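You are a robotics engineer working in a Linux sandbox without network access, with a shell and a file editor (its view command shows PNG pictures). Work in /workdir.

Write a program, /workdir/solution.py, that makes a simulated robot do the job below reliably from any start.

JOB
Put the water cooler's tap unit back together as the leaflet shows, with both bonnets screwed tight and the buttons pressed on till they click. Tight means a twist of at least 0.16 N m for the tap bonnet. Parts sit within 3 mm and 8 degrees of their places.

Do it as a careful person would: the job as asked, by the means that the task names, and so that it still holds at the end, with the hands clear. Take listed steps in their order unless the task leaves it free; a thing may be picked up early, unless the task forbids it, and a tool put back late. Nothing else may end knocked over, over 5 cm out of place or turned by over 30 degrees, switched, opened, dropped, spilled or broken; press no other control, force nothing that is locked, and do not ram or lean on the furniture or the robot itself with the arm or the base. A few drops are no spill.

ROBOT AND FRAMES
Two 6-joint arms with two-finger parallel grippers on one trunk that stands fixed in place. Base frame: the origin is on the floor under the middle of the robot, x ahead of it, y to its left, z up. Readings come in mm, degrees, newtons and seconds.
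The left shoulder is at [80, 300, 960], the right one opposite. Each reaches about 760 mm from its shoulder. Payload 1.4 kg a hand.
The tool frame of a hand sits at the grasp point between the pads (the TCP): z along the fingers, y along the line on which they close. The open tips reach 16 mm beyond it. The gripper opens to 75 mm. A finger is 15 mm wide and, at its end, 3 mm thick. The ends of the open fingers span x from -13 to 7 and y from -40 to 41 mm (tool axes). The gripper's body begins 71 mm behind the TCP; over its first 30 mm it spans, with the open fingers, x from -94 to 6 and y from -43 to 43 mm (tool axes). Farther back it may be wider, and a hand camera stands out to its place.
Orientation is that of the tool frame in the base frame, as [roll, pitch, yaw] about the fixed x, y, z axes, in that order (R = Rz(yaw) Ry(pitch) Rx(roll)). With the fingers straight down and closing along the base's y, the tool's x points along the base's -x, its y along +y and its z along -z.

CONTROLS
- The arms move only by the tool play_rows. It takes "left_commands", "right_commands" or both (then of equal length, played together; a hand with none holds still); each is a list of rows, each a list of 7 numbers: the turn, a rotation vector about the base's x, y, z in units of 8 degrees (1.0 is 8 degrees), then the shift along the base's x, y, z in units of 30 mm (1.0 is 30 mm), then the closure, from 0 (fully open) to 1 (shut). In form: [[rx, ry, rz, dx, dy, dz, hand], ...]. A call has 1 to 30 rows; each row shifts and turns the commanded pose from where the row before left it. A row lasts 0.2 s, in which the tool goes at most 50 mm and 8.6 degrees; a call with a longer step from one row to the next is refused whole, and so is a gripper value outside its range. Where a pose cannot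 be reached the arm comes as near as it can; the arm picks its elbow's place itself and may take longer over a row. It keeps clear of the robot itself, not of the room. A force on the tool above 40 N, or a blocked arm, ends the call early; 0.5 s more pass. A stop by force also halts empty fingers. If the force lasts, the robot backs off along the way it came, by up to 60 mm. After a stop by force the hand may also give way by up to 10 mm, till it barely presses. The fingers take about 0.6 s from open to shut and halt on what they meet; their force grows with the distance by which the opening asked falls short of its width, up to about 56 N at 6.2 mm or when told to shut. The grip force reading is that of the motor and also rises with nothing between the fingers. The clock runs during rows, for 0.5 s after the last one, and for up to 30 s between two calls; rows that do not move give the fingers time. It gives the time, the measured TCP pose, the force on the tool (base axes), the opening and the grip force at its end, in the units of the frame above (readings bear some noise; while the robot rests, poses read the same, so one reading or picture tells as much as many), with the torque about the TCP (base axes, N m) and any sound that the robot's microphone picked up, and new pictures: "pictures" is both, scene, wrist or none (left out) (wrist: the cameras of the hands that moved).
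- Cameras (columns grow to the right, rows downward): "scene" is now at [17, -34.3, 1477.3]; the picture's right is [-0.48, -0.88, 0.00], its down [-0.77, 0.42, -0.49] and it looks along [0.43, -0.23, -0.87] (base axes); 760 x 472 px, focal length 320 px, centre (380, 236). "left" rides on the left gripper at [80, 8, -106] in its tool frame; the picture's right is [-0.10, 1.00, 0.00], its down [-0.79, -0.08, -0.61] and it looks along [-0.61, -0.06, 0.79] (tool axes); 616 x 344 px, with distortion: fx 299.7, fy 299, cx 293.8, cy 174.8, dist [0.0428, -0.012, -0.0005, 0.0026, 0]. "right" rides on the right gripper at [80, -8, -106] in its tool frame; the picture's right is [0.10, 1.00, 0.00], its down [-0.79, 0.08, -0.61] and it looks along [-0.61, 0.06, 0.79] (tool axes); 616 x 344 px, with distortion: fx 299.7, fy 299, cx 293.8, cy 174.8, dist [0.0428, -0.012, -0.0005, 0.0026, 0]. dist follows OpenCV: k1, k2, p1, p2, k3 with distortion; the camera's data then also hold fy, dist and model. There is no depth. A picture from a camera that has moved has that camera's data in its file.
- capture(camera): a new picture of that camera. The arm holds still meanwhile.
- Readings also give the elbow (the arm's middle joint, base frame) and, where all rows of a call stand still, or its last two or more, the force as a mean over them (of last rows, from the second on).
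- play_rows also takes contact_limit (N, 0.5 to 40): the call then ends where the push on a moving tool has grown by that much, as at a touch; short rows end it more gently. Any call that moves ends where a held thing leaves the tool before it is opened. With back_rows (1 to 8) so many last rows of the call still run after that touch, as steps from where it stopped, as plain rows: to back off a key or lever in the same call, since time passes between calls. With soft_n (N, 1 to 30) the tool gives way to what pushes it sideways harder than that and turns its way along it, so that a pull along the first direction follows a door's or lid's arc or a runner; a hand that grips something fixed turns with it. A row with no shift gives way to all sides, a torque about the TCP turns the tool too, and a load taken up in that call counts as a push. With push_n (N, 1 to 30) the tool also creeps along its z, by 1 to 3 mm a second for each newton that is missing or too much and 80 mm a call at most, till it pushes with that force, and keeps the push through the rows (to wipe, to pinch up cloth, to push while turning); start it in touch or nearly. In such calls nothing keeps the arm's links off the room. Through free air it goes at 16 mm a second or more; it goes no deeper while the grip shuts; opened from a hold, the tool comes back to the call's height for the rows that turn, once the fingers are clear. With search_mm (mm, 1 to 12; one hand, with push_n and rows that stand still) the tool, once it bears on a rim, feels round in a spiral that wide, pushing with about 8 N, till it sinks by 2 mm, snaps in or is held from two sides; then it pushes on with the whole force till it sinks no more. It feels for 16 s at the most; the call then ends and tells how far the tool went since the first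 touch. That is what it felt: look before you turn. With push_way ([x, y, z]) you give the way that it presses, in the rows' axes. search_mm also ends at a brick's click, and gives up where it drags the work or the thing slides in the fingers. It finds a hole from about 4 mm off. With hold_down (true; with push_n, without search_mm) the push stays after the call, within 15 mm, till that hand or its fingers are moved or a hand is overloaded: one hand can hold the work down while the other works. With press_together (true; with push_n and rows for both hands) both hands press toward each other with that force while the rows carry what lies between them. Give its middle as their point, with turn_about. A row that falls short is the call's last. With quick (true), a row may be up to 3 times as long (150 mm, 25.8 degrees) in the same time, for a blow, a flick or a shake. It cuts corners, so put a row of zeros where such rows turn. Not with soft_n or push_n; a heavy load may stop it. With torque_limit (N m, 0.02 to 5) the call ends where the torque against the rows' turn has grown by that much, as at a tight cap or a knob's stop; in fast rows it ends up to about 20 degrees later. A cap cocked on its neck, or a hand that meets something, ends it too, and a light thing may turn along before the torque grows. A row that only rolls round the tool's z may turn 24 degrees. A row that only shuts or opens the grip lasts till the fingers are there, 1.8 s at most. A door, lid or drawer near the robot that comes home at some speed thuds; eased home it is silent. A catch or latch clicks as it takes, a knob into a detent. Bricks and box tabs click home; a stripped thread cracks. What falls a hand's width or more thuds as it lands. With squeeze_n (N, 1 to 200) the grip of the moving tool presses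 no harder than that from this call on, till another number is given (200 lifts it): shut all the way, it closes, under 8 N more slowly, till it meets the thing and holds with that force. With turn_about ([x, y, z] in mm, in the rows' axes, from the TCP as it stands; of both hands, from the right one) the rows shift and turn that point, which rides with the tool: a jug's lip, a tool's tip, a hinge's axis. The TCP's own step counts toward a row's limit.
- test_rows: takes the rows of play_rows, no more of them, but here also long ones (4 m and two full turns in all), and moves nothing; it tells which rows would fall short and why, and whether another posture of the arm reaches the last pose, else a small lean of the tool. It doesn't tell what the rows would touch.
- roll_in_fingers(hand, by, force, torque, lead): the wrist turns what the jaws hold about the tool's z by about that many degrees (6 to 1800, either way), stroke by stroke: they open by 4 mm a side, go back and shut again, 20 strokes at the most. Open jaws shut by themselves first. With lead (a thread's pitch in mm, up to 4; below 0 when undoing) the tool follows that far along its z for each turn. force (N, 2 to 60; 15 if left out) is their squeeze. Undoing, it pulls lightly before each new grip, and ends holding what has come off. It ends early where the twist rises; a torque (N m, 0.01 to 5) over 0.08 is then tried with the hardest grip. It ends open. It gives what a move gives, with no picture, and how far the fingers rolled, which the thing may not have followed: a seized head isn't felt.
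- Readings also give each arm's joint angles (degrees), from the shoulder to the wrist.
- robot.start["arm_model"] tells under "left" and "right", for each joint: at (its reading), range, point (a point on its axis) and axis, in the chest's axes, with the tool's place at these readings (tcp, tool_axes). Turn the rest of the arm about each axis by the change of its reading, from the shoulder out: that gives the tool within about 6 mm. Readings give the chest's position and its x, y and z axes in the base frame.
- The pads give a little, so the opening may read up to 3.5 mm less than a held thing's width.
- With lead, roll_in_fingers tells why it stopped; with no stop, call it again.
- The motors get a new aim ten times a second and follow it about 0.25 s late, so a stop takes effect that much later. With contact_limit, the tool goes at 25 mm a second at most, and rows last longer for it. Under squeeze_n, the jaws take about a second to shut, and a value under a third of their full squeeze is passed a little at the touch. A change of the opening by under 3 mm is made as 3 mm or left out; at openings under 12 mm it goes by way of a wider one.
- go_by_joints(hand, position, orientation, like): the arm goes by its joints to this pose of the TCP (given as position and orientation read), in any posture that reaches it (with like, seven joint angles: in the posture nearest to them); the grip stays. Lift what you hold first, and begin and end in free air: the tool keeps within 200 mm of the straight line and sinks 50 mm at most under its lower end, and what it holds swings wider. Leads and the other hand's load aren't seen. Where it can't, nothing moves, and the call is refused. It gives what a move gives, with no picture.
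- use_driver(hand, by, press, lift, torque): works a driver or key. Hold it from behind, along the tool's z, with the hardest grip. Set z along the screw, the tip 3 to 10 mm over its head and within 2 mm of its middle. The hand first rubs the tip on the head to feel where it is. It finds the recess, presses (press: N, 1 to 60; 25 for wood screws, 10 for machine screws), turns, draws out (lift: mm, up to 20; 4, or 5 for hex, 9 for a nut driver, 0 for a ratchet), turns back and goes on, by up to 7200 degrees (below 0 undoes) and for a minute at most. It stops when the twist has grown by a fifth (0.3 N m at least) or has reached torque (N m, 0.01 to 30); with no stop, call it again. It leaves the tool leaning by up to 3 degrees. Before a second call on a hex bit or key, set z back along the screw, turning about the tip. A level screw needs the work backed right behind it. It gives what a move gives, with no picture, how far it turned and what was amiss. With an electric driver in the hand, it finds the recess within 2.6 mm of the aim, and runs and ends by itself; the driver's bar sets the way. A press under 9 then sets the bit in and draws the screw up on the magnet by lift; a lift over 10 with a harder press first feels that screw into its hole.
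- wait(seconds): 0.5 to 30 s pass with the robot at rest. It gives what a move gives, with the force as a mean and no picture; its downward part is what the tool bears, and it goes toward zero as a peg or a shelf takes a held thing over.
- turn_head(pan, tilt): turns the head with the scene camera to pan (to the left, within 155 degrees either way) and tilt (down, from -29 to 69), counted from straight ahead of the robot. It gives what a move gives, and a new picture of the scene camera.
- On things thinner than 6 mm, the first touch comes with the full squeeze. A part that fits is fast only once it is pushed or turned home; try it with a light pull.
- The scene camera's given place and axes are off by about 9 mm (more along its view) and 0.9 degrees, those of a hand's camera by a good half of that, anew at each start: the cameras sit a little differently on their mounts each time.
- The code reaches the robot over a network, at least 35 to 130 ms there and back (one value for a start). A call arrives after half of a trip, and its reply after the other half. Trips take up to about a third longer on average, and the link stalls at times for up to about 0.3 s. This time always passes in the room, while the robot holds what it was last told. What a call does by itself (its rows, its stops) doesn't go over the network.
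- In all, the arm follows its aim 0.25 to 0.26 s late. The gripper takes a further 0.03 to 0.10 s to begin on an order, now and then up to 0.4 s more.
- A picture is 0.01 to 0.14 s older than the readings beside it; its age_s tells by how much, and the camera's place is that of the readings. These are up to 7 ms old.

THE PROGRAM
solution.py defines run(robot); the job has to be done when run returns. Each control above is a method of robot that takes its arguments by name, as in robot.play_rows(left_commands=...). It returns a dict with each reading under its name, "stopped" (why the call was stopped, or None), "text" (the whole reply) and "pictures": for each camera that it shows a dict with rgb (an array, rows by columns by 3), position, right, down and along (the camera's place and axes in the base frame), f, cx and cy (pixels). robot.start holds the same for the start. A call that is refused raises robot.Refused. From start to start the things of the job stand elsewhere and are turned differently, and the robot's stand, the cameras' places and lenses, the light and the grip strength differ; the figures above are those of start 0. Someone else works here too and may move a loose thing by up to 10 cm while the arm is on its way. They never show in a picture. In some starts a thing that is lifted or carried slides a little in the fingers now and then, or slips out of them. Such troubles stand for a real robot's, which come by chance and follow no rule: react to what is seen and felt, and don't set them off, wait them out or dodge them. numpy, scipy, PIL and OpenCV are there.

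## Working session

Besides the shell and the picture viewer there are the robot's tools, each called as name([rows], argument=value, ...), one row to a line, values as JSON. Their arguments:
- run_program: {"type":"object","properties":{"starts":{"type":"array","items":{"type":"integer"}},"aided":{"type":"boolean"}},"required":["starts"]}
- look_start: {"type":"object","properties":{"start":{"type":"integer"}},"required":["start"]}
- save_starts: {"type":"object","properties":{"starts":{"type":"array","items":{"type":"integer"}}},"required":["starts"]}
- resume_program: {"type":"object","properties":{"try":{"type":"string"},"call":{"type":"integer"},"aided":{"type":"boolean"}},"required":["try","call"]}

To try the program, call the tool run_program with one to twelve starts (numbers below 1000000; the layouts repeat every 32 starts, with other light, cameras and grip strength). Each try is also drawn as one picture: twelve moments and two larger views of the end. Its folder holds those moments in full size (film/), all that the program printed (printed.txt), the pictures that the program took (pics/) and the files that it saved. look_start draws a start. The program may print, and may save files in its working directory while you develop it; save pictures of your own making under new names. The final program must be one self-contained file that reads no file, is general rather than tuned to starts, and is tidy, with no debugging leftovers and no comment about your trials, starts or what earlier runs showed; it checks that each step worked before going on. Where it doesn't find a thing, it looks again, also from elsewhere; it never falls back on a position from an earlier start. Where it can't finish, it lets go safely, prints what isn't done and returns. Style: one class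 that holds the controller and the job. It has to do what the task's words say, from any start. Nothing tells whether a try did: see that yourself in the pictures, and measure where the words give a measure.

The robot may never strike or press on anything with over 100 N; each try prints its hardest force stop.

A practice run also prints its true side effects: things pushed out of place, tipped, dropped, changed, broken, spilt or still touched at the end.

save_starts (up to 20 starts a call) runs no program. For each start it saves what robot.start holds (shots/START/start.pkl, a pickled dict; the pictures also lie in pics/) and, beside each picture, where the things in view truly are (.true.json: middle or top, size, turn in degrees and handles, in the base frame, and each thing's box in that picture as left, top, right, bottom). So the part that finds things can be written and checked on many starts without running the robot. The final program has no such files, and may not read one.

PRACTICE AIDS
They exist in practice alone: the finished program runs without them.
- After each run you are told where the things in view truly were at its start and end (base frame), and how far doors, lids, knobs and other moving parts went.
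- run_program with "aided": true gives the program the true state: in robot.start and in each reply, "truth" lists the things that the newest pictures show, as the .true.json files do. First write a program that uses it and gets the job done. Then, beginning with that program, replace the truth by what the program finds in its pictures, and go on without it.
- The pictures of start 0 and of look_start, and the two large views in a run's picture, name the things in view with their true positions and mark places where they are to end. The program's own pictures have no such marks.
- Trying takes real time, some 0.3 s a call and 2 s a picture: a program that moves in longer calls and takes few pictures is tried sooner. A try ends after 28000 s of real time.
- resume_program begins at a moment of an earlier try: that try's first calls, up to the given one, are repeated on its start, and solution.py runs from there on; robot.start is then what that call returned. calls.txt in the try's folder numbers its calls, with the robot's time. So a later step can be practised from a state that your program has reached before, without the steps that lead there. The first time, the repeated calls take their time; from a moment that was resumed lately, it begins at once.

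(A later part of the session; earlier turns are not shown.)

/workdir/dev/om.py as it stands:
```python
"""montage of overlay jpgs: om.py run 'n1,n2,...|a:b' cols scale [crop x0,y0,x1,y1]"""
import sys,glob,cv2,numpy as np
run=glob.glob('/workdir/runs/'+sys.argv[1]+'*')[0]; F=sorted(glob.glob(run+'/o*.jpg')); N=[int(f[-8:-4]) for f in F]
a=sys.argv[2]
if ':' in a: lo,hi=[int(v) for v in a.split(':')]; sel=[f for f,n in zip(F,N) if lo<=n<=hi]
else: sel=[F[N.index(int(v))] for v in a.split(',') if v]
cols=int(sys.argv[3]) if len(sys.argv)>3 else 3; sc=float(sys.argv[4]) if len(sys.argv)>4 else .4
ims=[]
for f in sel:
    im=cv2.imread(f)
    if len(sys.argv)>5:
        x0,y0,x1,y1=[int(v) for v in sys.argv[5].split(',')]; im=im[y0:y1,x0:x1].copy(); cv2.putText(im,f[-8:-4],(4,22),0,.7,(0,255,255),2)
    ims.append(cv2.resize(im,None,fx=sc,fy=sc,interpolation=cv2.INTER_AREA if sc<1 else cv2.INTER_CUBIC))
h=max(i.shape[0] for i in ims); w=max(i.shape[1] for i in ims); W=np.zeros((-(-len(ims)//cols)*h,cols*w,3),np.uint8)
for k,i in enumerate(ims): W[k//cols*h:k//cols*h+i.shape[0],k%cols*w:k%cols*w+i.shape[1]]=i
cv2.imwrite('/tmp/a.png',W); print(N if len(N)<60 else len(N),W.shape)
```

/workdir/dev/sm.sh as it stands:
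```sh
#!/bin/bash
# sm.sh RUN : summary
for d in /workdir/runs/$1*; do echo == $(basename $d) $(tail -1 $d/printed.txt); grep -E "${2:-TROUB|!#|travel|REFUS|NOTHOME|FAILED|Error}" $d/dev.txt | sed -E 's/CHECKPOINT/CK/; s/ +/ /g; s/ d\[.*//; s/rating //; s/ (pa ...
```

```bash
cd /workdir && dev/sm.sh 042 && grep -n "CHECKPOINT" runs/042_start100/dev.txt | tail -3 && tail -30 runs/042_start100/dev.txt | cut -c1-200; cat dev/x_dev.py; ls runs/042_start100 | grep -v jpg
```

```text
== 042_start100 calls 1253 cpu 205
 travel right 22 NONE [586.4 -74.5 996.9] 5s
 travel right 11 2 [586.4 -74.5 996.9] 0s
 !#729 stopped in row 16 (left hand): the torque grew by the amount asked; the commanded pose is now the measu
 !#738 stopped in row 12 (left hand): the torque grew by the amount asked; the commanded pose is now the measu
 NOTHOME bonnet behind [0.9 1.2] above [9.7 9.8]
 !#1049 stopped in row 23 (right hand): the torque grew by the amount asked; the commanded pose is now the mea
 !#1060 stopped in row 4 (right hand): the torque grew by the amount asked; the commanded pose is now the meas
 TROUBLE #1134 found no way to grasp the blue button and seat it
 TROUBLE #1145 found no way to grasp the blue button and seat it
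 TROUBLE #1156 found no way to grasp the blue button and seat it
 TROUBLE #1167 found no way to grasp the blue button and seat it
 TROUBLE #1177 found no way to grasp the blue button and seat it
 TROUBLE #1188 found no way to grasp the blue button and seat it
 TROUBLE #1200 found no way to grasp the blue button and seat it
 TROUBLE #1211 found no way to grasp the blue button and seat it
 TROUBLE #1222 found no way to grasp the blue button and seat it
 TROUBLE #1232 found no way to grasp the blue button and seat it
 TROUBLE #1243 found no way to grasp the blue button and seat it
 TROUBLE #1253 found no way to grasp the blue button and seat it
 FAILED blue button 1
== 042_start49 calls 1345 cpu 194
 travel left 22 5 [ 297.5 498.2 1033.5] 13s
 travel left 22 10 [240.2 188. 800.3] 4s
 travel left 22 NONE [386.2 54.5 826.5] 7s
 travel left 11 8 [386.2 54.5 826.5] 4s
 TROUBLE #747 the bonnet has moved
 !#941 stopped in row 26 (left hand): the torque grew by the amount asked; the commanded pose is now the measu
 !#952 stopped in row 7 (left hand): the torque grew by the amount asked; the commanded pose is now the measur
 !#1191 stopped in row 28 (right hand): the torque grew by the amount asked; the commanded pose is now the mea
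 !#1201 stopped in row 11 (right hand): the torque grew by the amount asked; the commanded pose is now the mea
 !#1263 heard: snap
 !#1335 heard: snap
== 042_start50 calls 1479 cpu 157
 NOTHOME seal behind [-3.3 -3.5] above [3.3 3.6] 
 NOTHOME seal behind [-0.2 -0.3] above [11.9 12.2] 
 NOTHOME seal behind [-2. -2.] above [4.2 4.5] 
 NOTHOME seal behind [-2.3 -2.4] above [5.7 5.7] 
 TROUBLE #441 the seal did not go home
 !#992 stopped in row 9 (right hand): the torque grew by the amount asked; the commanded pose is now the measu
 !#1003 stopped in row 4 (right hand): the torque grew by the amount asked; the commanded pose is now the meas
 !#1295 stopped in row 5 (left hand): the torque grew by the amount asked; the commanded pose is now the measu
 !#1303 stopped in row 6 (left hand): the arm was blocked; the commanded pose is now the measured one
 !#1312 stopped in row 2 (left hand): the torque grew by the amount asked; the commanded pose is now the measu
 !#1321 stopped in row 6 (left hand): the arm was blocked; the commanded pose is now the measured one
 !#1333 stopped in row 3 (left hand): the torque grew by the amount asked; the commanded pose is now the measu
 !#1344 stopped in row 3 (left hand): the torque grew by the amount asked; the commanded pose is now the measu
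 !#1419 heard: snap
 !#1470 heard: snap
== 042_start55 calls 1366 cpu 174
 NOTHOME pan behind [-0.3 2.5] above [ 0.6 -2.2] 
 NOTHOME grille behind [6.1 5.1] above [5. 3.9]
 NOTHOME grille behind [3.2 3.6] above [4.1 4.3]
 NOTHOME grille behind [6. 5.8] above [3.4 3.3]
 !#871 stopped in row 7 (left hand): the torque grew by the amount asked; the commanded pose is now the measur
 !#881 stopped in row 4 (left hand): the torque grew by the amount asked; the commanded pose is now the measur
 !#1174 stopped in row 4 (right hand): the torque grew by the amount asked; the commanded pose is now the meas
 !#1183 stopped in row 4 (right hand): the torque grew by the amount asked; the commanded pose is now the meas
 !#1226 heard: snap
 !#1249 heard: thud | stopped in row 17 (left hand): the held thing left the tool; the commanded pose is now t
 TROUBLE #1249 the grey button slipped out
 !#1356 heard: snap
== 042_start56 calls 1215 cpu 133
 !#847 stopped in row 8 (left hand): the torque grew by the amount asked; the commanded pose is now the measur
 !#858 stopped in row 10 (left hand): the torque grew by the amount asked; the commanded pose is now the measu
 !#1062 stopped in row 8 (right hand): the torque grew by the amount asked; the commanded pose is now the meas
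 !#1083 stopped in row 5 (right hand): the torque grew by the amount asked; the commanded pose is now the meas
 !#1093 stopped in row 5 (right hand): the torque grew by the amount asked; the commanded pose is now the meas
 !#1138 heard: snap
 !#1206 heard: snap
275: CHECKPOINT bonnet1 call 521 t 837.7 cpu 82
364: CHECKPOINT bonnet-1 call 742 t 1241.2 cpu 95
525: CHECKPOINT blue1 call 1064 t 1719.5 cpu 115
 TROUBLE #1177 found no way to grasp the blue button and seat it
 > hunt #1177
  locate 4 blue button [(2.4, [746.0, 220.0, 753.0]), (0.8, [378.0, -425.0, 753.0])]
  confirm True ['0.91', '0.91', '0.77', '0.75', '0.70', '0.68'] blue button@mat [160.  236.8   0. ] ax[0. 0.] y0.0 d[-0.1 -0.4  0.4] t0
 TROUBLE #1188 found no way to grasp the blue button and seat it
 > hunt #1188
  locate 4 blue button [(2.3, [745.0, 221.0, 753.0]), (0.8, [378.0, -425.0, 753.0])]
  confirm True ['0.88', '0.88', '0.77', '0.73', '0.71', '0.68'] blue button@mat [159.9 236.8   0. ] ax[0. 0.] y0.0 d[-0.1 -0.5  0.4] t0
 TROUBLE #1200 found no way to grasp the blue button and seat it
 > hunt #1200
  locate 4 blue button [(2.4, [753.0, 216.0, 748.0]), (0.7, [654.0, -428.0, 753.0])]
  confirm True ['0.99', '0.99', '0.99', '0.79', '0.67', '0.66'] blue button@mat [160.3 236.7  -0. ] ax[0. 0.] y0.0 d[ 0.3 -0.6  0.3] t0
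 TROUBLE #1211 found no way to grasp the blue button and seat it
 > hunt #1211
  locate 4 blue button [(2.4, [744.0, 221.0, 753.0]), (0.9, [377.0, -424.0, 753.0])]
  confirm True ['0.78', '0.78', '0.73', '0.71', '0.64', '0.62'] blue button@mat [159.8 237.    0. ] ax[0. 0.] y0.1 d[-0.1 -0.3  0.4] t0
 TROUBLE #1222 found no way to grasp the blue button and seat it
 > hunt #1222
  locate 4 blue button [(2.3, [752.0, 216.0, 748.0]), (0.8, [378.0, -425.0, 753.0])]
  confirm True ['0.99', '0.99', '0.99', '0.74', '0.67', '0.61'] blue button@mat [160.1 236.8  -0. ] ax[0. 0.] y0.1 d[ 0.1 -0.6  0.3] t0
 TROUBLE #1232 found no way to grasp the blue button and seat it
 > hunt #1232
  locate 4 blue button [(2.6, [744.0, 221.0, 753.0]), (0.8, [377.0, -425.0, 753.0])]
  confirm True ['0.81', '0.81', '0.74', '0.74', '0.69', '0.62'] blue button@mat [159.8 237.1   0. ] ax[0. 0.] y0.1 d[-0.1 -0.3  0.4] t0
 TROUBLE #1243 found no way to grasp the blue button and seat it
 > hunt #1243
  locate 4 blue button [(2.3, [753.0, 217.0, 748.0]), (0.8, [377.0, -425.0, 753.0])]
  confirm True ['0.97', '0.97', '0.93', '0.77', '0.69', '0.60'] blue button@mat [160. 237.  -0.] ax[0. 0.] y0.1 d[ 0.2 -0.4  0.3] t0
 TROUBLE #1253 found no way to grasp the blue button and seat it
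 FAILED blue button 1
import pickle,time,os,sys,traceback,glob
np.set_printoptions(precision=1,suppress=True,linewidth=220,legacy='1.25')
NAMES={'drip pan':'pan','drip float':'float','drip grille':'grille','tap seal':'seal','tap plunger':'plunger','tap spring':'spring','tap bonnet':'bonnet','blue tap button':'blue','grey tap button':'grey','cooler tap unit':'unit'}
KEEP=False; LOG=[None]; DEPTH=[0]; SIX=np.array([57.3,57.3,57.3,1,1,1])
def log(*a):
    if LOG[0] is None: LOG[0]=open('dev.txt','w')
    print(' '*DEPTH[0],*a,file=LOG[0],flush=True)
class Wrap:
    def __init__(s,robot,n=0): s.r=robot; s.start=robot.start; s.Refused=robot.Refused; s.n=n; s.truth=list(robot.start.get('truth',[])); s.log=[]; s.lags=[]; s.last=robot.start; s.seen={}
    def __getattr__(s,k):
        f=getattr(s.r,k)
        def g(**a):
            try: r=f(**a)
            except s.Refused as e: log('REFUSED',k,e); raise
            s.n+=1
            if s.n>4200: raise TimeoutError('too many calls')
            if r.get('truth') and r.get('pictures'):
                s.truth=r['truth']
            if 'time_s' in r: s.last=r
            s.log.append((s.n,k,a,{q:v for q,v in r.items() if q not in('pictures','arm_model')}))
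            odd=[l for l in r.get('text','').split('\n') if l and not l.startswith(('left','right','time_s','chest','head pan','taken','truth','stops so far'))]
            if odd and k not in('capture','turn_head'): log('!#%d'%s.n,' | '.join(odd)[:200])
            return r
        return g
def truth_frame(t):
    k=NAMES[t['name']]; c=np.array(t['centre'],float); yaw=t.get('yaw',0)*DEG
    if k=='unit': return shift(*c[:2],740)@turn(Z*(yaw+np.pi/2))@shift(-16.5)
    if k=='bonnet' and abs(t.get('tilt',0))>45: return shift(*c)@turn(Z*yaw)@turn(-Y*np.pi/2)@shift(z=-23)
    return shift(c[0],c[1],t['foot_top_z'][0])@turn(Z*(yaw+np.pi/2)*(k in('pan','grille')))
class Dev(TapUnitJob):
    shots=None; note=''
    def open_view(s,name,picture):
        v=super().open_view(name,picture); v.fits=[]; v.n=s.robot.n; v.note=s.note
        if s.shots is None: s.shots=[]
        s.flush(); s.shots.append(v)
        if KEEP: pickle.dump(dict(name=name,picture=picture,job=s.freeze(),truth=s.robot.truth,note=s.note),open('v%04d.pkl'%v.n,'wb'))
        return v
    def flush(s,keep=1):
        if not keep: pickle.dump(s.robot.log,open('log.pkl','wb')); pickle.dump(s.robot.lags,open('lags.pkl','wb'))
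        while s.shots and len(s.shots)>keep:
            v=s.shots.pop(0); g=235/max(60,np.percentile(v.rgb[::4,::4],99))
            im=cv2.resize(cv2.convertScaleAbs(v.rgb,alpha=float(g)),None,fx=2,fy=2,interpolation=cv2.INTER_CUBIC)
            for pixels,normals,offsets,left,strength,ok in {f[-1][:4]:f for f in sorted(v.fits,key=lambda f:float(f[-1].split(':')[1]))}.values():
                for u,l,st in zip((((pixels+normals*(offsets-left)[:,None]+.5)*2-.5)*8).astype(int).tolist(),left,strength):
                    cv2.circle(im,u,7,(0,255,0) if abs(l)<.8 and st>1.6 else (255,0,255) if st>1.6 else (255,160,0),-1,cv2.LINE_AA,3)
            if v.camera.name!='scene': im=np.ascontiguousarray(im[::-1,::-1])
            cv2.putText(im,'%d %s %s %s'%(v.n,v.camera.name,v.note,' '.join(f[-1] for f in v.fits))[:110],(6,24),0,.7,(255,255,0),2)
            cv2.imwrite('o%04d.jpg'%v.n,im[...,::-1],[1,85])
    def report_fit(s,views,group,traces,owners,pixels,normals,offsets,left,strength,support):
        for view in views:
            k=np.array([t[0] is view for t in traces])[owners]
            if k.any(): view.fits.append((pixels[k],normals[k],offsets[k],left[k],strength[k],'%s:%.2f'%(group[0].name[:4],min(.99,np.mean((abs(left[k])<.8)&(strength[k]>1.6))))))
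    def freeze(s):
        return pickle.dumps({k:v for k,v in vars(s).items() if k not in('robot','shots','reply')})
    def checkpoint(s,tag):
        open('ck_%s.pkl'%tag,'wb').write(pickle.dumps((s.robot.n,s.freeze()))); log('CHECKPOINT',tag,'call',s.robot.n,'t',s.robot.last.get('time_s'),'cpu %.0f'%time.process_time())
    def sd(s,thing,rel=None,at=(0,0,0)):
        J=s.twists(thing)-s.twists(rel); p=carry(s.where(thing),at); J=np.vstack([J[:3]/DEG,J[3:]-skew(p)@J[:3]]); return np.sqrt(np.diag(J@s.doubt@J.T).clip(0))
    def true_of(s,p):
        c=carry(s.where(p),p.model.middle); T=[t for t in s.robot.truth if NAMES.get(t['name'])==p.name.split()[0]]
        if not T: return ''
        t=min(T,key=lambda t:np.linalg.norm(t['centre']-c)); U=[t for t in s.robot.truth if t['name']=='cooler tap unit']; u=(s.where(s.unit)-truth_frame(U[0]))[:3,3] if U and np.linalg.norm((c-s.where(s.unit)[:3,3])[:2])<80 else 0
        return 'd%s t%s'%(c-t['centre']-u,t.get('tilt'))
    def state_of(s,p):
        F=inverse(s.where(s.unit))@s.where(p); return '%s@%s %s ax%s y%.1f %s'%(p.name,p.parent.name,F[:3,3],F[:2,2]/DEG,azimuth(F[:3,0])/DEG,s.true_of(p))
    def study(s,part,hands,guide=None):
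        r=super().study(part,hands,guide); V=s.shots[-len(hands):]
        log('#%d'%V[-1].n,' '.join(v.camera.name[0].upper()+' '+' '.join(f[-1][:2]+f[-1][-2:] for f in v.fits if f[-1][:4]!='fing') for v in V),'' if r else 'UNSEEN',s.state_of(part)); return r
    def force(s,h): r=s.reply; return 'F%s T%s op %.1f'%(np.array(r[h.name+'_force']),np.array2string(np.array(r[h.name+'_torque']),precision=2),h.opening)
    def settle(s,hand,goal,about=(0,0,0),allowed=(1,1,1.5,.7,.7,1),tries=8,**o):
        n=s.robot.n; DEPTH[0]+=100; r=super().settle(hand,goal,about,allowed,tries,**o); DEPTH[0]-=100
        if s.robot.n>n: log('settle',s.robot.n-n,s.miss(hand,goal,about)*SIX,'' if r else 'FAIL')
        return r
    def follow(s,hand,path,learn=True,lead=0,**o):
        P=np.array([s.true_joints(hand),*path]); way=np.tanh(np.diff(P,axis=0)[-1]/(.03*DEG))*(np.ptp(P,axis=0)>.1*DEG); sag,fr,q0=hand.sag.copy(),hand.friction.copy(),hand.joints.copy()
        r=super().follow(hand,path,learn,lead,**o)
        s.robot.lags.append(dict(n=s.robot.n,hand=hand.name,way=way,learn=learn,done=r,span=np.ptp(P,axis=0),sag=sag,fr=fr,q0=q0,q=hand.joints.copy(),aim=backward(hand.shoulder,hand.command),err=P[-1]-s.true_joints(hand)))
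        return r
    def nudge(s,hand,goal,about,allowed,**o):
        r=super().nudge(hand,goal,about,allowed,**o)
        if DEPTH[0]<100: log('nudge #%d'%s.robot.n,s.miss(hand,goal,about)*SIX,'h %.1f'%s.height(hand.move) if hand.held else '',s.force(hand))
        return r
    def press(s,hand,force,point,**o):
        r=super().press(hand,force,point,**o)
        if hand.held: log('press',force,'h %.1f'%s.height(hand.move),s.force(hand),s.sounds)
        return r
    def twist(s,hand,part,angle,step,force,limit):
        n=len(s.robot.log); r=super().twist(hand,part,angle,step,force,limit); q=s.robot.log[-2][3]; U=s.local(s.unit)
        log('twist #%d %.0f of %.0f'%(s.robot.n,r[0]/DEG,angle/DEG),r[1],q[hand.name+'_force'],q[hand.name+'_torque'],'unit',U[:2,3],'%.1f'%(azimuth(U[:3,0])/DEG)); return r
    def find_way(s,hand,goal,wanted):
        t=time.process_time(); r=super().find_way(hand,goal,wanted)
        if not r or wanted<20 or time.process_time()-t>3: log('travel',hand.name,wanted,len(r) if r else 'NONE',s.links(hand,goal)[-1,:3,3],'%.0fs'%(time.process_time()-t))
        return r
    def locate(s,views,part,rests):
        r=super().locate(views,part,rests); log('locate',len(views),part.name,[(round(m,1),carry(f,part.model.middle).round().tolist()) for m,f in r]); return r
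    def plan(s,parts,side):
        t=time.process_time(); m=super().plan(parts,side)
        if m.pull is not None: log('PLAN drag',m.part.name,m.hand.name,m.pull,'rating %.1f'%m.rating,(s.where(m.part)@m.hold)[:3,2],m.tip,'%.0fs'%(time.process_time()-t)); return m
        T=m.target
        log('PLAN',m.part.name,m.side,m.hand.name,'grasp',m.number,'lean',m.grasp.lean,'rating %.1f'%m.rating,'to',T[:3,3],T[:3,2],'%.0fs'%(time.process_time()-t)); return m
    def plan_strokes(s,part):
        r=super().plan_strokes(part); log('STROKES',r[0].name,r[1].lean,r[2]/DEG,r[3]/DEG); return r
    def insist(s,c,trouble):
        if not c: log('TROUBLE #%d'%s.robot.n,trouble)
        super().insist(c,trouble)
    def install(s,name,side):
        s.note=name; s.checkpoint('%s%d'%(name.split()[0],side)); r=super().install(name,side); log('INSTALLED' if r else 'FAILED',name,side); return r
def traced(name):
    base=getattr(TapUnitJob,name)
    def f(s,*a,**k):
        log('>',name,'#%d'%s.robot.n); DEPTH[0]+=1
        try: return base(s,*a,**k)
        finally: DEPTH[0]-=1
    setattr(Dev,name,f)
def _home(s,move):
    part=move.part; r=TapUnitJob.is_home(s,move); c=s.low_edge(move).T
    log('HOME' if r else 'NOTHOME',part.kind,'behind',c[0],'above',c[1],s.state_of(move.guide) if move.guide else ''); return r
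Dev.is_home=_home
def _confirm(s,view,part,frame,rests):
    r=TapUnitJob.confirm(s,view,part,frame,rests); log('confirm',r,sorted([f[-1][-4:] for f in view.fits if f[-1][:4]==part.name[:4]])[::-1][:6],s.state_of(part)); return r
Dev.confirm=_confirm
for _n in ('drag','slot_in','feel','tuck','take','mate','lay_down','leave_seated','start_thread','screw','hunt','calibrate','search_seat','search_tray'): traced(_n)
def remodel(j):
    for t in j.things:
        if t.name=='body': t.model=STALK if t.model.corners[:,0].max()>50 else PALM
        elif t.name=='plate': t.model=MOUNT_PLATE
        elif t.name=='unit': t.model=UNIT
        elif hasattr(t,'kind'): t.model=SHAPES[t.kind]; t.misses=getattr(t,'misses',[])
def thaw(robot,run,tag):
    n,b=pickle.loads(open(glob.glob('/workdir/runs/%s/ck_%s.pkl'%(run,tag))[0],'rb').read()); j=Dev.__new__(Dev); j.robot=Wrap(robot,n); vars(j).update(pickle.loads(b))
    j.reply=robot.start; remodel(j); j.random=np.random.default_rng(1)
    return j
def replay(run,n):
    d=pickle.load(open(glob.glob('/workdir/runs/%s/v%04d.pkl'%(run,n))[0],'rb')); j=Dev.__new__(Dev); vars(j).update(pickle.loads(d['job']))
    remodel(j); cam=j.hands[HANDS.index(d['name'])].camera if d['name']!='scene' else j.eye
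    pic=d['picture']; v=SimpleNamespace(camera=cam,rgb=pic['rgb'],given=lens_of(pic),image=edge_image(pic['rgb']),maps={},fits=[])
    return j,v,d
def guarded(j,f):
    try: f()
    except Exception: traceback.print_exc(file=sys.stdout); log(traceback.format_exc())
    j.flush(0); print('calls',j.robot.n,'cpu %.0f'%time.process_time())
calls.txt
ck_blue1.pkl
ck_bonnet-1.pkl
ck_bonnet1.pkl
ck_float0.pkl
ck_grille0.pkl
ck_pan0.pkl
ck_plunger-1.pkl
ck_plunger1.pkl
ck_seal-1.pkl
ck_seal1.pkl
ck_spring-1.pkl
ck_spring1.pkl
dev.txt
film
film.png
lags.pkl
log.pkl
pics
printed.txt
solution.py
v0003.pkl
v0005.pkl
v0007.pkl
v0010.pkl
v0012.pkl
v0014.pkl
v0016.pkl
v0018.pkl
v0020.pkl
v0023.pkl
v0025.pkl
v0027.pkl
v0029.pkl
v0031.pkl
v0034.pkl
v0037.pkl
v0041.pkl
v0043.pkl
v0045.pkl
v0053.pkl
v0057.pkl
v0060.pkl
v0061.pkl
v0065.pkl
v0066.pkl
v0075.pkl
v0076.pkl
v0079.pkl
v0080.pkl
v0083.pkl
v0084.pkl
v0091.pkl
v0093.pkl
v0097.pkl
v0103.pkl
v0106.pkl
v0111.pkl
v0112.pkl
v0119.pkl
v0120.pkl
v0123.pkl
v0124.pkl
v0131.pkl
v0133.pkl
v0135.pkl
v0140.pkl
v0142.pkl
v0146.pkl
v0147.pkl
v0153.pkl
v0154.pkl
v0166.pkl
v0167.pkl
v0169.pkl
v0170.pkl
v0173.pkl
v0174.pkl
v0177.pkl
v0178.pkl
v0185.pkl
v0188.pkl
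v0190.pkl
v0198.pkl
v0201.pkl
v0205.pkl
v0206.pkl
v0220.pkl
v0221.pkl
v0224.pkl
v0225.pkl
v0230.pkl
v0234.pkl
v0236.pkl
v0244.pkl
v0247.pkl
v0251.pkl
v0252.pkl
v0261.pkl
v0262.pkl
v0273.pkl
v0274.pkl
v0277.pkl
v0278.pkl
v0284.pkl
v0286.pkl
v0288.pkl
v0295.pkl
v0298.pkl
v0302.pkl
v0303.pkl
v0309.pkl
v0310.pkl
v0318.pkl
v0319.pkl
v0333.pkl
v0334.pkl
v0337.pkl
v0338.pkl
v0343.pkl
v0346.pkl
v0348.pkl
v0357.pkl
v0361.pkl
v0365.pkl
v0366.pkl
v0375.pkl
v0376.pkl
v0387.pkl
v0388.pkl
v0391.pkl
v0392.pkl
v0397.pkl
v0400.pkl
v0405.pkl
v0411.pkl
v0414.pkl
v0418.pkl
v0419.pkl
v0431.pkl
v0432.pkl
v0435.pkl
v0436.pkl
v0442.pkl
v0444.pkl
v0446.pkl
v0456.pkl
v0460.pkl
v0464.pkl
v0465.pkl
v0474.pkl
v0475.pkl
v0484.pkl
v0485.pkl
v0493.pkl
v0494.pkl
v0516.pkl
v0517.pkl
v0520.pkl
v0521.pkl
v0527.pkl
v0530.pkl
v0537.pkl
v0546.pkl
v0550.pkl
v0554.pkl
v0555.pkl
v0561.pkl
v0562.pkl
v0565.pkl
v0566.pkl
v0584.pkl
v0585.pkl
v0589.pkl
v0590.pkl
v0606.pkl
v0607.pkl
v0617.pkl
v0620.pkl
v0622.pkl
v0633.pkl
v0643.pkl
v0651.pkl
v0660.pkl
v0668.pkl
v0676.pkl
v0686.pkl
v0695.pkl
v0704.pkl
v0712.pkl
v0723.pkl
v0732.pkl
v0734.pkl
v0741.pkl
v0748.pkl
v0750.pkl
v0753.pkl
v0762.pkl
v0766.pkl
v0770.pkl
v0771.pkl
v0779.pkl
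v0780.pkl
v0782.pkl
v0783.pkl
v0788.pkl
v0789.pkl
v0793.pkl
v0794.pkl
v0806.pkl
v0807.pkl
v0811.pkl
v0812.pkl
v0814.pkl
v0815.pkl
v0819.pkl
v0820.pkl
v0823.pkl
v0824.pkl
v0844.pkl
v0845.pkl
v0847.pkl
v0848.pkl
v0866.pkl
v0867.pkl
v0871.pkl
v0872.pkl
v0876.pkl
v0877.pkl
v0880.pkl
v0881.pkl
v0883.pkl
v0884.pkl
v0917.pkl
v0918.pkl
v0928.pkl
v0931.pkl
v0933.pkl
v0944.pkl
v0954.pkl
v0965.pkl
v0976.pkl
v0986.pkl
v0996.pkl
v1005.pkl
v1014.pkl
v1024.pkl
v1034.pkl
v1044.pkl
v1052.pkl
v1054.pkl
v1063.pkl
v1069.pkl
v1072.pkl
v1075.pkl
v1087.pkl
v1091.pkl
v1093.pkl
v1095.pkl
v1097.pkl
v1103.pkl
v1107.pkl
v1114.pkl
v1122.pkl
v1126.pkl
v1128.pkl
v1130.pkl
v1132.pkl
v1135.pkl
v1137.pkl
v1139.pkl
v1141.pkl
v1143.pkl
v1146.pkl
v1148.pkl
v1150.pkl
v1152.pkl
v1154.pkl
v1157.pkl
v1159.pkl
v1161.pkl
v1163.pkl
v1165.pkl
v1168.pkl
v1170.pkl
v1172.pkl
v1174.pkl
v1176.pkl
v1178.pkl
v1180.pkl
v1182.pkl
v1184.pkl
v1186.pkl
v1189.pkl
v1192.pkl
v1194.pkl
v1196.pkl
v1198.pkl
v1201.pkl
v1203.pkl
v1205.pkl
v1207.pkl
v1209.pkl
v1212.pkl
v1214.pkl
v1216.pkl
v1218.pkl
v1220.pkl
v1223.pkl
v1225.pkl
v1227.pkl
v1229.pkl
v1231.pkl
v1233.pkl
v1235.pkl
v1237.pkl
v1239.pkl
v1241.pkl
v1244.pkl
v1246.pkl
v1248.pkl
v1250.pkl
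v1252.pkl
```

```bash
cd /workdir && dev/lg.sh 042_start100 1064 1136 200; df -h /workdir | tail -1; cat src/a_geom.py | sed -n 1,140p
```

```text
 > drag #1065
 #1069 L un94 bl93 blue @mat [160.9 236.5 -0.] ax[0. 0.] y-0.2 d[0.1 -0. 0.3] t0
 settle 1 [0.1 -0.2 0.2 -1.3 1.1 -1.6] 
 #1072 L bl93 blue @mat [160.5 236.7 0.] ax[0. 0.] y-0.2 d[-0.3 0.1 0.4] t0
 settle 1 [0.1 -0.2 0.2 0.5 -0.1 -0.5] 
 #1075 L bl80 blue @mat [160.3 236.7 0.] ax[0. 0.] y-0.2 d[-0.4 0.1 0.4] t0
 settle 5 [1.3 1.2 -0.1 -0.7 -0. -0.2] 
 > hunt #1084
 locate 4 blue button [(2.6, [744.0, 222.0, 753.0]), (0.8, [379.0, -426.0, 753.0])]
 confirm True ['0.88', '0.88', '0.77', '0.73', '0.73', '0.70'] blue @mat [160.4 236.4 0.] ax[0. 0.] y-0.2 d[-0.4 -0.3 0.4] t0
 PLAN drag blue button left [-20.1 34.8 0.] rating 7.2 [0.8 -0.4 -0.5] [6.3 -22.3 15.9] 4s
 > drag #1099
 #1103 L un92 bl99 blue @mat [160.6 236.5 0.1] ax[0. 0.] y-0.2 d[-0.3 -0.3 0.4] t0
 settle 2 [0.3 0.6 -0.4 0.1 -0.4 -0.4] 
 #1107 L bl93 blue @mat [160.3 236.6 0.1] ax[0. 0.] y-0.2 d[-0.5 -0.2 0.5] t0
 settle 5 [-0.5 -0.2 -0.1 0.3 1.1 -1.6] 
 #1114 L bl78 blue @mat [160.3 236.6 0.1] ax[0. 0.] y-0.2 d[-0.5 -0.2 0.5] t0
 settle 1 [0.4 0.6 -0.8 -0.1 0.2 -0.7] 
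 > hunt #1119
 locate 4 blue button [(2.3, [744.0, 222.0, 753.0]), (0.8, [379.0, -426.0, 753.0])]
 confirm True ['0.78', '0.78', '0.74', '0.69', '0.68', '0.62'] blue @mat [160.3 236.5 0.] ax[0. 0.] y-0.1 d[-0.3 -0.4 0.4] t0
 TROUBLE #1134 found no way to grasp the blue button and seat it
 > hunt #1134
 locate 4 blue button [(2.4, [745.0, 220.0, 753.0]), (0.8, [378.0, -427.0, 753.0])]
 confirm True ['0.84', '0.84', '0.77', '0.74', '0.69', '0.67'] blue @mat [160.3 236.6 0.] ax[0. 0.] y-0.1 d[-0.2 -0.4 0.4] t0
/dev/vda        252G   25G   58G  30% /
"""Reassembles the tap unit of a water cooler with two soft arms and their cameras.

Lengths are in mm, angles in radians unless a name says otherwise, poses are 4 x 4 matrices.
"""
from itertools import product
from types import SimpleNamespace

import cv2
import numpy as np
from scipy.spatial import ConvexHull
from scipy.spatial.transform import Rotation

DEG = np.pi / 180
X, Y, Z = np.eye(3)
HANDS = ('left', 'right')
TABLE = 740.0


# ---------------------------------------------------------------- poses

def skew(v):
    return np.array([[0, -v[2], v[1]], [v[2], 0, -v[0]], [-v[1], v[0], 0]])


def turn(vector):
    """Pose that turns by a rotation vector."""
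    angle, out = np.linalg.norm(vector), np.eye(4)
    if angle > 1e-12:
        k = skew(vector) / angle
        out[:3, :3] += np.sin(angle) * k + (1 - np.cos(angle)) * k @ k
    return out


def shift(x=0, y=0, z=0):
    out = np.eye(4)
    out[:3, 3] = x, y, z
    return out


def pose(rotation, position):
    out = shift(*position)
    out[:3, :3] = rotation[:3, :3]
    return out


def inverse(frame):
    return pose(frame[:3, :3].T, -frame[:3, 3] @ frame[:3, :3])


def carry(frame, points):
    return np.asarray(points) @ frame[:3, :3].T + frame[:3, 3]


def rotation_vector(frame):
    return Rotation.from_matrix(frame[:3, :3]).as_rotvec()


def unit(v):
    return v / np.maximum(np.linalg.norm(v, axis=-1, keepdims=True), 1e-9)


def azimuth(v):
    return np.arctan2(v[1], v[0])


def tool_axes(heading, lean, roll=0.0):
    """Tool that points down, leant forward by lean along heading, then rolled about itself."""
    return turn(Z * heading) @ turn(Y * (np.pi - lean)) @ turn(Z * roll)


# ---------------------------------------------------------------- the arm

JOINT_AXES = np.array([Z, Y, Y, Y, X, Z])
LINKS = np.array([[0, 0, 0], [20, 0, 0], [0, 0, 264], [-60, 0, 245], [0, 0, 74], [0, 0, 0]])
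WRIST_TO_TCP = np.array([44.0, 0, 166.2])
JOINT_LOW = np.array([-140, -85, 22, -86, -84, -115]) * DEG
JOINT_HIGH = np.array([140, 115, 170, 86, 84, 115]) * DEG


def forward(base, joints):
    """Frames of the six joints, then that of the tool."""
    frames = [shift(*base)]
    for link, axis, angle in zip(LINKS, JOINT_AXES, joints):
        frames.append(frames[-1] @ pose(turn(axis * angle), link))
    return np.array(frames[1:] + [frames[-1] @ shift(*WRIST_TO_TCP)])


def joint_twists(frames, about):
    """Turn and shift of a point on the tool per radian of each joint, as columns."""
    axes = np.einsum('jab,jb->ja', frames[:6, :3, :3], JOINT_AXES)
    return np.vstack([axes.T, np.cross(axes, about - frames[:6, :3, 3]).T])


def backward(base, tool):
    """Joint angles for a tool pose, elbow up; NaN where it is out of reach."""
    wrist = carry(tool, -WRIST_TO_TCP) - base
    heading = azimuth(wrist)
    axes = turn(-Z * heading) @ tool
    pitch = np.arctan2(axes[0, 2], axes[2, 2]) % (2 * np.pi)
    out = np.hypot(*wrist[:2]) - LINKS[1, 0] - LINKS[4, 2] * np.sin(pitch)
    up = wrist[2] - LINKS[4, 2] * np.cos(pitch)
    upper, fore = np.linalg.norm(LINKS[2:4], axis=1)
    cosine = (out ** 2 + up ** 2 - upper ** 2 - fore ** 2) / (2 * upper * fore)
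    if abs(cosine) > 1:
        return np.full(6, np.nan)
    bend = np.arccos(cosine)
    shoulder = np.arctan2(out, up) - np.arctan2(fore * np.sin(bend), upper + fore * cosine)
    elbow = bend - np.arctan2(LINKS[3, 0], LINKS[3, 2])
    return np.array([heading, shoulder, elbow, pitch - shoulder - elbow,
                     -np.arcsin(np.clip(axes[1, 2], -1, 1)), np.arctan2(axes[1, 0], axes[1, 1])])


def slack(joints):
    """Angle left to the nearest joint limit; below zero for an impossible posture."""
    return np.nan_to_num(np.minimum(joints - JOINT_LOW, JOINT_HIGH - joints), nan=-1).min()


# ---------------------------------------------------------------- shapes

def ring(radius, z, sides=24):
    angle = np.arange(sides) * 2 * np.pi / sides
    return np.column_stack([np.cos(angle) * radius * 1.005, np.sin(angle) * radius * 1.005,
                            np.full(sides, z)])


def lathe(*profile, sides=24):
    """Corners of a round piece given as (radius, height) pairs."""
    return np.vstack([ring(radius, z, sides) for radius, z in profile])


def oblong(x, y, z, corner=0.0):
    """Outline of a level rectangle over the ranges x and y, with round corners."""
    points = []
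    for quarter, (i, j) in enumerate(((1, 1), (0, 1), (0, 0), (1, 0))):
        for angle in (quarter + np.linspace(0, 1, 4 if corner else 1)) * np.pi / 2:
            points.append([x[i] + corner * (np.cos(angle) + 1 - 2 * i),
                           y[j] + corner * (np.sin(angle) + 1 - 2 * j), z])
    return np.array(points, float)
```

```bash
cd /workdir && cat src/b_models.py
```

```text
# ---------------------------------------------------------------- models
# A thing's origin is the middle of its foot, z up. The unit's origin is under its pan's middle,
# x towards its back wall.

TAP_SPACING, TAP_TOP, PAN_PLAY = 52.1, 178.0, 0.9


def finger_shape(side):
    outer = np.array([[6.3, 0.6, 15.9], [7.3, 2.2, 12.4], [5.9, 7.7, -9.6], [6.5, 9.7, -17.6],
                      [6.3, 16.3, -32.6], [6.3, 21, -43.6]])
    inner = np.array([[-2.2, 0, 15.6], [-7.4, 0, 12.4], [-20.7, 0.2, -2.6], [-34.7, 1.25, -17.6],
                      [-46.5, 2, -30.6], [-52, 2.6, -35.6]])
    cuts = np.stack([outer, inner, outer * [1, 0, 1] + inner * Y, inner + 2.5 * Y], axis=1)
    blanks = [np.vstack(cuts[:3]), np.vstack(cuts[2:]),
              np.vstack([cuts[5], block((-94, 6.5), (2, 25.5), (-71, -53))])]
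    return shape([], [np.vstack([outer[::-1], inner]) * [1, side, 1]], [b * [1, side, 1] for b in blanks])


def unit_shape():
    solids = [soft_block((-48.3, 81.7), (-100, 100), (-20, 12.2), 3.3),
              soft_block((46, 80.2), (-95.3, 95.3), (0, 168.1), 6)]
    lines = [oblong((-29.8, 29.8), (-85.8, 85.8), 17.8), oblong((-33.9, 33.9), (-89.9, 89.9), 17.8)]
    blanks = []
    for side in (1, -1):
        blanks += [block((30.1 * side, 33.9 * side), (-89.9, 89.9), (12, 17.7)),
                   block((-33.9, 33.9), (86.1 * side, 89.9 * side), (12, 17.7))]
        tap = shift(y=side * TAP_SPACING)
        solids += [carry(tap, lathe((13, 151.9), (13.3, TAP_TOP))),
                   carry(tap, lathe((4.1, 131.9), (6.5, 153), sides=16))]
        lines += [carry(tap, ring(9.3, TAP_TOP)), carry(tap, ring(13.1, 159))]
        blanks.append(carry(tap @ shift(z=160) @ turn(Y * np.pi / 2), lathe((6.5, 12), (6.5, 48), sides=8)))
    return shape(solids, [closed(line) for line in lines], blanks)


def pan_shape():
    walls = [block((-28.3, 28.3), (-84.3, 84.3), (0, 2))]
    for side in (1, -1):
        walls += [block((26.7 * side, 29 * side), (-83.3, 83.3), (0.6, 23.5)),
                  block((-27.3, 27.3), (82.7 * side, 85 * side), (0.6, 23.5))]
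    return shape([soft_block((-29, 29), (-85, 85), (0, 24), 0.9, 2.8), lathe((13.1, 3), (13.1, 6.8))],
                 [closed(ring(11.7, 6.8))], walls=walls)


def grille_shape():
    slots = [oblong((-18.9, 18.9), (side * (18 + 9 * k) - 1.85, side * (18 + 9 * k) + 1.85), 9)
             for k in range(7) for side in (1, -1)]
    lines = [closed(line) for line in [ring(6, 9), oblong((-29.1, 29.1), (-85.2, 85.2), 9, 5.3), *slots]]
    return shape([], lines, [block((-29, 29), (-85, 85), (5, 9), 5.3), block((-25.3, 25.3), (-81.3, 81.3), (0, 5))])


FINGERS = [finger_shape(side) for side in (1, -1)]
PALM = shape([block((-94, 6), (-37, 37), (-91, -66)), block((-87, -1), (-43, 43), (-91, -71)),
              block((-93, -70), (-15, 15), (-109, -91)), lathe((28, -150), (28, -91), sides=12) - 44 * X])
STALK = shape([block((-17, 72), (-12, 12), (-126, -115)),
               np.array([[x, y, z] for x, z in ((80, -103), (98, -118), (85, -134), (67, -120)) for y in (-21, 21)], float)])
UNIT = unit_shape()
MAT = shape([], [closed(oblong((-223.5, 91.5), (-380, 380), 0))])
SHAPES = {
    'pan': pan_shape(),
    'float': shape([lathe((10.9, 0), (10.9, 13.6)), lathe((5, 13), (5, 21.2), (3.5, 23.7), sides=16)]),
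    'grille': grille_shape(),
    'seal': shape([lathe((7.4, 0), (8.7, 2), (9.05, 21.8))], [closed(ring(3.35, 21.8))]),
    'plunger': shape([lathe((8.55, 11), (8.55, 14.9)), lathe((3.5, 14), (3.5, 50.2), (2.3, 52.9), sides=16),
                      lathe((1.9, 0), (2.9, 2.6), (2.9, 12), sides=16)]),
    'spring': shape([lathe((5.8, -0.2), (6.35, 1), (6.35, 16), (5.5, 17.3))]),
    'bonnet': shape([lathe((17.3, 0), (17.3, 41.7), (14.7, 46), sides=32)],
                    [closed(ring(14.4, 0)), closed(ring(4.2, 46))]),
    'button': shape([lathe((12.85, 0), (12.8, 13.1), (11.25, 15), (5, 16.7))]),
}

# Balls that cover the arm up to the gripper: joint, centre in that joint's frame, radius.
ARM_BALLS = np.array([[1, 0, 0, z, 48] for z in range(0, 265, 44)]
                     + [[2, -min(z, 60), 0, z, 40] for z in range(35, 246, 35)]
                     + [[3, -50, 0, 35, 38], [3, -55, 0, 74, 42], [4, 0, 0, -5, 42], [4, 0, 0, 30, 30]], float)
MOUNT_PLATE = shape([block((-200, 161), (-403, 403), (800, 864))])
PLATE_ROOM = bounds(np.eye(4), block((-200, 172), (-405, 405), (798, 864)))
HEAD_POST = block((-60, 60), (-45, 45), (860, 1500))
TABLE_TOP = block((-260, 400), (-1500, 1500), (-60, 0))
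# Kept clear, in the mat's frame: the wall, the leaflet and its stand, the next workplaces.
SURROUNDINGS = [(np.eye(4), block((285, 400), (-1500, 1500), (0, 900))),
                (np.eye(4), block((99, 300), (-223, 223), (0, 100))),
                (shift(100, 0, 100) @ turn(Y * 35 * DEG), block((0, 120), (-213, 213), (0, 330))),
                (np.eye(4), block((-110, 60), (455, 1200), (0, 205))),
                (np.eye(4), block((-260, 300), (440, 1200), (0, 15))),
                (np.eye(4), block((-260, 58), (-1200, -447), (0, 135))),
                (np.eye(4), block((90, 300), (-1200, -490), (0, 400)))]
# Sockets, pegs and rails that belong to the mat.
SURROUNDINGS += [(shift(26, y), lathe((8, 0), (8, 12))) for y in (-235, 235)]
SURROUNDINGS += [(shift(-52, y), lathe((4, 0), (4, 6))) for y in (-166, 166)]
SURROUNDINGS += [(shift(0, y), block((-200, -117), (-4, 4), (0, 10))) for y in (-55, -156)]


def arm_balls(frames):
    joints = frames[ARM_BALLS[:, 0].astype(int)]
    return np.einsum('nab,nb->na', joints[:, :3, :3], ARM_BALLS[:, 1:4]) + joints[:, :3, 3]


# The joints read wrong by about this much, but such that the tool's place is right in one posture.
JOINT_ERROR = np.array([0.6, 1.0, 0.7, 3.5, 2.5, 2.5]) * DEG
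TRUED_POSTURE = np.array([0, 20, 85, 75, 0, 0]) * DEG
HAND_MASS_CENTRE = np.array([-44, 0, -110])
FLEX = np.array([0, 0, 0, 0.007, 0.007, 0.007]) * DEG
DRIFT = np.array([0.12, 0.12, 0.12, 0.25, 0.3, 0.25]) * DEG
STIFFNESS = np.array([80, 80, 80, 10, 10, 10]) * 1000.0
FRICTION = np.array([0.22, 0.55, 0.45, 0.36, 0.3, 0.3]) * DEG
# How far each joint moves the hand per radian, and the room that a way should leave, or else may.
ARM_SWEEP = np.array([750, 750, 500, 250, 200, 320])
ROOMS = (22, 11, 5)
# Free play to either side, which the arm's weight takes up in all but the first joint.
BACKLASH = np.array([0.135, 0.03, 0, 0, 0, 0]) * DEG


def grasp(spot, lean, width, spin=0.0, depth=11.0, merit=0.0):
    """Tool pose in a part's frame, leant by lean degrees, with the fingers reaching down to spot."""
    frame = tool_axes(spin * DEG, lean * DEG) @ shift(z=-depth)
    frame[:3, 3] += np.array(spot) - Z * carry(frame, FINGERS[0].pieces[0].corners)[:, 2].min()
    return SimpleNamespace(hold=frame, width=width, lean=lean, merit=merit)


def round_grasps(low, width, leans, best):
    return [grasp((0, 0, low), lean, width, merit=-abs(lean - best) / 10) for lean in leans]


def crosswise_grasps(height, width, beyond, leans):
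    """Grasps of a lying round part at a height on its axis, with the fingertips so far beyond that axis."""
    grasps = []
    for lean in leans:
        frame, way = tool_axes(0, lean * DEG) @ shift(z=-11), np.sign(lean)
        corners = carry(frame, FINGERS[0].pieces[0].corners)
        depths = way * corners[:, 0]
        level = corners[depths > depths.max() - 2, 2].mean()
        grasps.append(SimpleNamespace(hold=shift(way * (beyond - depths.max()), 0, height - level / 2) @ frame,
                                      width=width, lean=lean, merit=-4))
    return grasps


def endwise_grasps(length, depths):
    """Grasps of a lying part by its two ends."""
    return [SimpleNamespace(hold=shift(z=length / 2) @ turn(X * side * np.pi / 2) @ shift(z=-depth), width=length, lean=0,
                            merit=-depth / 2) for side in (1, -1) for depth in depths]


FROM_TOP, FROM_FOOT = (35, 50, 65, 90, -50, -70, -90), (115, 140, -105, -120, -135, -147)
LEANS = (-20, 0, 15, 25, 35, 42, 48, 53)
SIDE_LEANS = (-52, -45, -35, -20, 0, 20, 35, 45, 52)
GRASPS = {
    'pan': [grasp((x, 83.8, 12), lean, 2.3) for x, leans in ((-12, SIDE_LEANS[3:6]), (-4, SIDE_LEANS[4:])) for lean in leans]
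    + [grasp((-27.8, y, 12), lean, 2.3, 90) for y in (-61, -40, 0, 40) for lean in SIDE_LEANS[2 + (y > -50):]]
    + [grasp((-27.8, 63, 12), lean, 2.3, 90) for lean in SIDE_LEANS[4:8]],
    'float': round_grasps(14.5, 10, LEANS, 50) + crosswise_grasps(8, 21.8, 7, FROM_TOP + FROM_FOOT),
    'grille': [grasp((0, y, 5.9), lean, 58, 90) for y in (0, 30, 55, 73) for lean in SIDE_LEANS],
    'seal': round_grasps(14.5, 18, LEANS, 40) + crosswise_grasps(18, 18, 6, FROM_TOP)
    + crosswise_grasps(6, 17.6, 6, FROM_FOOT) + endwise_grasps(21.8, (12,)),
    'plunger': round_grasps(32, 7, LEANS + (65,), 40) + crosswise_grasps(34, 7, 4, FROM_TOP + FROM_FOOT[:2])
    + crosswise_grasps(13, 17.1, 6.5, FROM_FOOT[2:]),
    'spring': round_grasps(6, 12.7, LEANS, 40) + crosswise_grasps(10, 12.7, 4.8, FROM_TOP + FROM_FOOT)
    + endwise_grasps(17.4, (14,)),
    'bonnet': [grasp((0, 0, 18), lean, 34.6, depth=7, merit=-abs(lean - 70) / 20)
               for lean in (*range(40, 141, 10), *range(-140, -39, 10))] + endwise_grasps(46, (8, 15))
    + crosswise_grasps(12, 34.6, 9, FROM_FOOT[2:]),
    'button': round_grasps(3, 25.6, LEANS, 40) + round_grasps(7, 25.6, (56,), 20) + crosswise_grasps(8, 25.6, 7, FROM_TOP)
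    + crosswise_grasps(4, 25.6, 7, FROM_FOOT) + endwise_grasps(16.7, (10,)),
}
# Height of each part's foot in the unit, and how far it sinks from first touch to there.
SEATS = {'pan': (12.2, 6), 'float': (16.2, 3), 'grille': (31, 6), 'seal': (166, 12), 'plunger': (177, 11),
         'spring': (192, 38), 'bonnet': (169, 62), 'button': (221.3, 9)}
PAD = np.array([0, 0, 11.0])
TILTS = {'pan': (10, 14, 18, 23), 'float': (9, 13, 17), 'grille': (10, 14, 18, 23)}
BANKS = {'float': 10, 'grille': 3.5, 'seal': 10, 'plunger': 8, 'spring': 10, 'bonnet': 8, 'button': 12}
SQUEEZE = {'pan': 200, 'float': 20, 'grille': 200, 'seal': 20, 'plunger': 25, 'spring': 12, 'bonnet': 200, 'button': 200}


def resting(kind, tilt, lift=0.0):
    """Pose of a part that lies over the origin with its axis tilted by so many degrees."""
    frame = turn(Y * tilt * DEG) @ shift(*-SHAPES[kind].middle)
    return shift(z=lift - carry(frame, SHAPES[kind].corners)[:, 2].min()) @ frame


# How the parts are laid out, then how else they can come to lie.
RESTS = {'pan': [resting('pan', 0)],
         'float': [resting('float', tilt) for tilt in (0, 90, 125)],
         'grille': [resting('grille', 0, 10), resting('grille', 0)],
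         'seal': [resting('seal', tilt) for tilt in (0, 90, 180)],
         'plunger': [resting('plunger', tilt) for tilt in (0, 98)],
         'spring': [resting('spring', tilt) for tilt in (0, 90)],
         'bonnet': [resting('bonnet', tilt) for tilt in (90, 0, 180)],
         'button': [resting('button', tilt) for tilt in (0, 90, 180)]}
# Colours as logarithms against the mat's (brightness, red, blue), and how far the hues may stray.
COLOURS = {'pan': (-1.12, 0.37, -0.15, 0.13), 'grille': (0.28, 0.36, -0.18, 0.13), 'bonnet': (-0.88, 0.33, -0.14, 0.13),
           'float': (-0.66, 1.6, -0.95, 0.3), 'seal': (-0.74, 0.97, -1.33, 0.28), 'blue button': (-0.24, -0.1, 0.58, 0.2),
           'grey button': (0.24, 0.35, -0.16, 0.11), 'plunger': (0.18, 0.38, -0.32, 0.14), 'spring': (-0.18, 0.26, -0.11, 0.14)}
PARTS = ('blue button', 'seal', 'seal', 'float', 'grille', 'pan', 'bonnet', 'bonnet', 'plunger', 'plunger',
         'grey button', 'spring', 'spring')
TABLE_EDGE = -238.0
CELL = 2.0
CHART = np.dstack(np.broadcast_arrays(*np.mgrid[-270:270:CELL, -500:500:CELL], 14.0))


def chart_cell(point):
    return tuple(((point - CHART[0, 0])[:2] / CELL).astype(int).clip(0, np.array(CHART.shape[:2]) - 1))


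# The leaflet's steps: the part and its tap (1 is cold, on the left; 0 is the drip tray).
STEPS = [('pan', 0), ('float', 0), ('grille', 0), *product(('seal', 'plunger', 'spring', 'bonnet'), (1, -1)),
         ('blue button', 1), ('grey button', -1)]
GUIDES = {'float': 'pan', 'grille': 'pan', 'spring': 'plunger', 'bonnet': 'plunger', 'button': 'plunger'}
SURVEY_SPOTS = [(-150, 120), (-140, 330), (80, 300), (20, 170)]
SPARE_SPOTS = [(-60, 0), (-200, 0), (-200, 250), (-60, 400), (-60, 250), (150, 330), (40, 130)]
GAP = 5.0
STROKE_OPENING = 48.0
DRAG_OPENING = 44.0
DRAG_LEANS = (0, 20, 35, 45, 52, 55, 58, 61)


def seat(kind, side):
    """A part's final pose in the unit's frame."""
    return shift(0, side * TAP_SPACING, SEATS[kind][0])


# Pushes that bring a part home (N); how far above its seat it may be let go; how far off it may then sit.
TUCKS = {'pan': 1.7, 'float': 0.7, 'grille': 1.4}
ENTRIES = {'pan': (3, 3, 0), 'float': (0.8, 0, -1.7), 'grille': (0.9, 2.6, 1.2)}
PRESSES = {'seal': (6, 10), 'plunger': (6,), 'bonnet': (4,), 'button': (7, 11, 14, 17)}
ENTERED = {'pan': 2.8, 'float': 1.6, 'grille': 3, 'seal': 10.6, 'plunger': 8, 'spring': 3, 'bonnet': 5.6, 'button': 4}
FEELS = [(0, 0), (-1.5, 0), (0, 1.3), (1.5, 0), (0, -1.3), (-3, 0), (-1.5, 1.8), (1.5, 1.8), (3, 0), (1.5, -1.8), (-1.5, -1.8), (0, 0)]
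HOME = {'pan': (3.5, 2), 'float': (2, 1.6), 'grille': (4, 3), 'seal': (3, 4), 'plunger': (3, 4), 'spring': (6, 6), 'bonnet': (7.7, 4)}
SITS = {'pan': (2.8, 1.8, 3), 'float': (2.8, 1.6, 6), 'grille': (2.8, 1.8, 3), 'seal': (3, 3, 12), 'plunger': (3, 3, 8),
        'spring': (4, 4, 15), 'button': (3, 3, 9)}
```

```bash
cd /workdir && ls runs | grep -E "start(4|36|68|100)$"; for r in $(ls runs | grep -E "start(4|36|68|100)$"); do echo $r; grep -E "PLAN (drag|blue)" runs/$r/dev.txt | cut -c1-150; done; rm -f /tmp/a.png; python3 dev/om.py 042_start100 1069,1075,1097,1114 2 0.6
```

```text
021_start4
022_start4
024_start4
026_start4
027_start36
028_start36
029_start36
030_start36
031_start68
032_start68
042_start100
021_start4
022_start4
024_start4
026_start4
027_start36
 PLAN blue button 1 left grasp 8 lean 56 rating 13.8 to [  0.   52.1 221.3] [0. 0. 1.] 2s
 PLAN blue button 1 left grasp 8 lean 56 rating 13.6 to [  0.   52.1 221.3] [0. 0. 1.] 2s
 PLAN blue button 1 left grasp 8 lean 56 rating 10.7 to [  0.   52.1 221.3] [0. 0. 1.] 2s
 PLAN blue button 1 left grasp 8 lean 56 rating 8.3 to [ -0.   52.1 221.3] [0. 0. 1.] 2s
 PLAN blue button 1 left grasp 8 lean 56 rating 8.7 to [  0.   52.1 221.3] [0. 0. 1.] 2s
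028_start36
029_start36
 PLAN drag blue button left [-39.1  39.1   0. ] rating 12.2 [ 0.8 -0.2 -0.6] [  6.3 -22.3  15.9] 3s
 PLAN drag blue button left [-80.4   0.    0. ] rating 12.9 [ 0.8 -0.3 -0.5] [  6.3 -22.3  15.9] 4s
 PLAN blue button 1 left grasp 8 lean 56 rating 11.2 to [  0.   52.1 221.3] [0. 0. 1.] 2s
030_start36
031_start68
032_start68
042_start100
 PLAN drag blue button left [-20.1  34.8   0. ] rating 9.7 [ 0.8 -0.4 -0.5] [  6.3 -22.3  15.9] 4s
 PLAN drag blue button left [-20.1  34.8   0. ] rating 7.2 [ 0.8 -0.4 -0.5] [  6.3 -22.3  15.9] 4s
302 (826, 1478, 3)grep: runs/021_start4/dev.txt: No such file or directory
grep: runs/022_start4/dev.txt: No such file or directory
```

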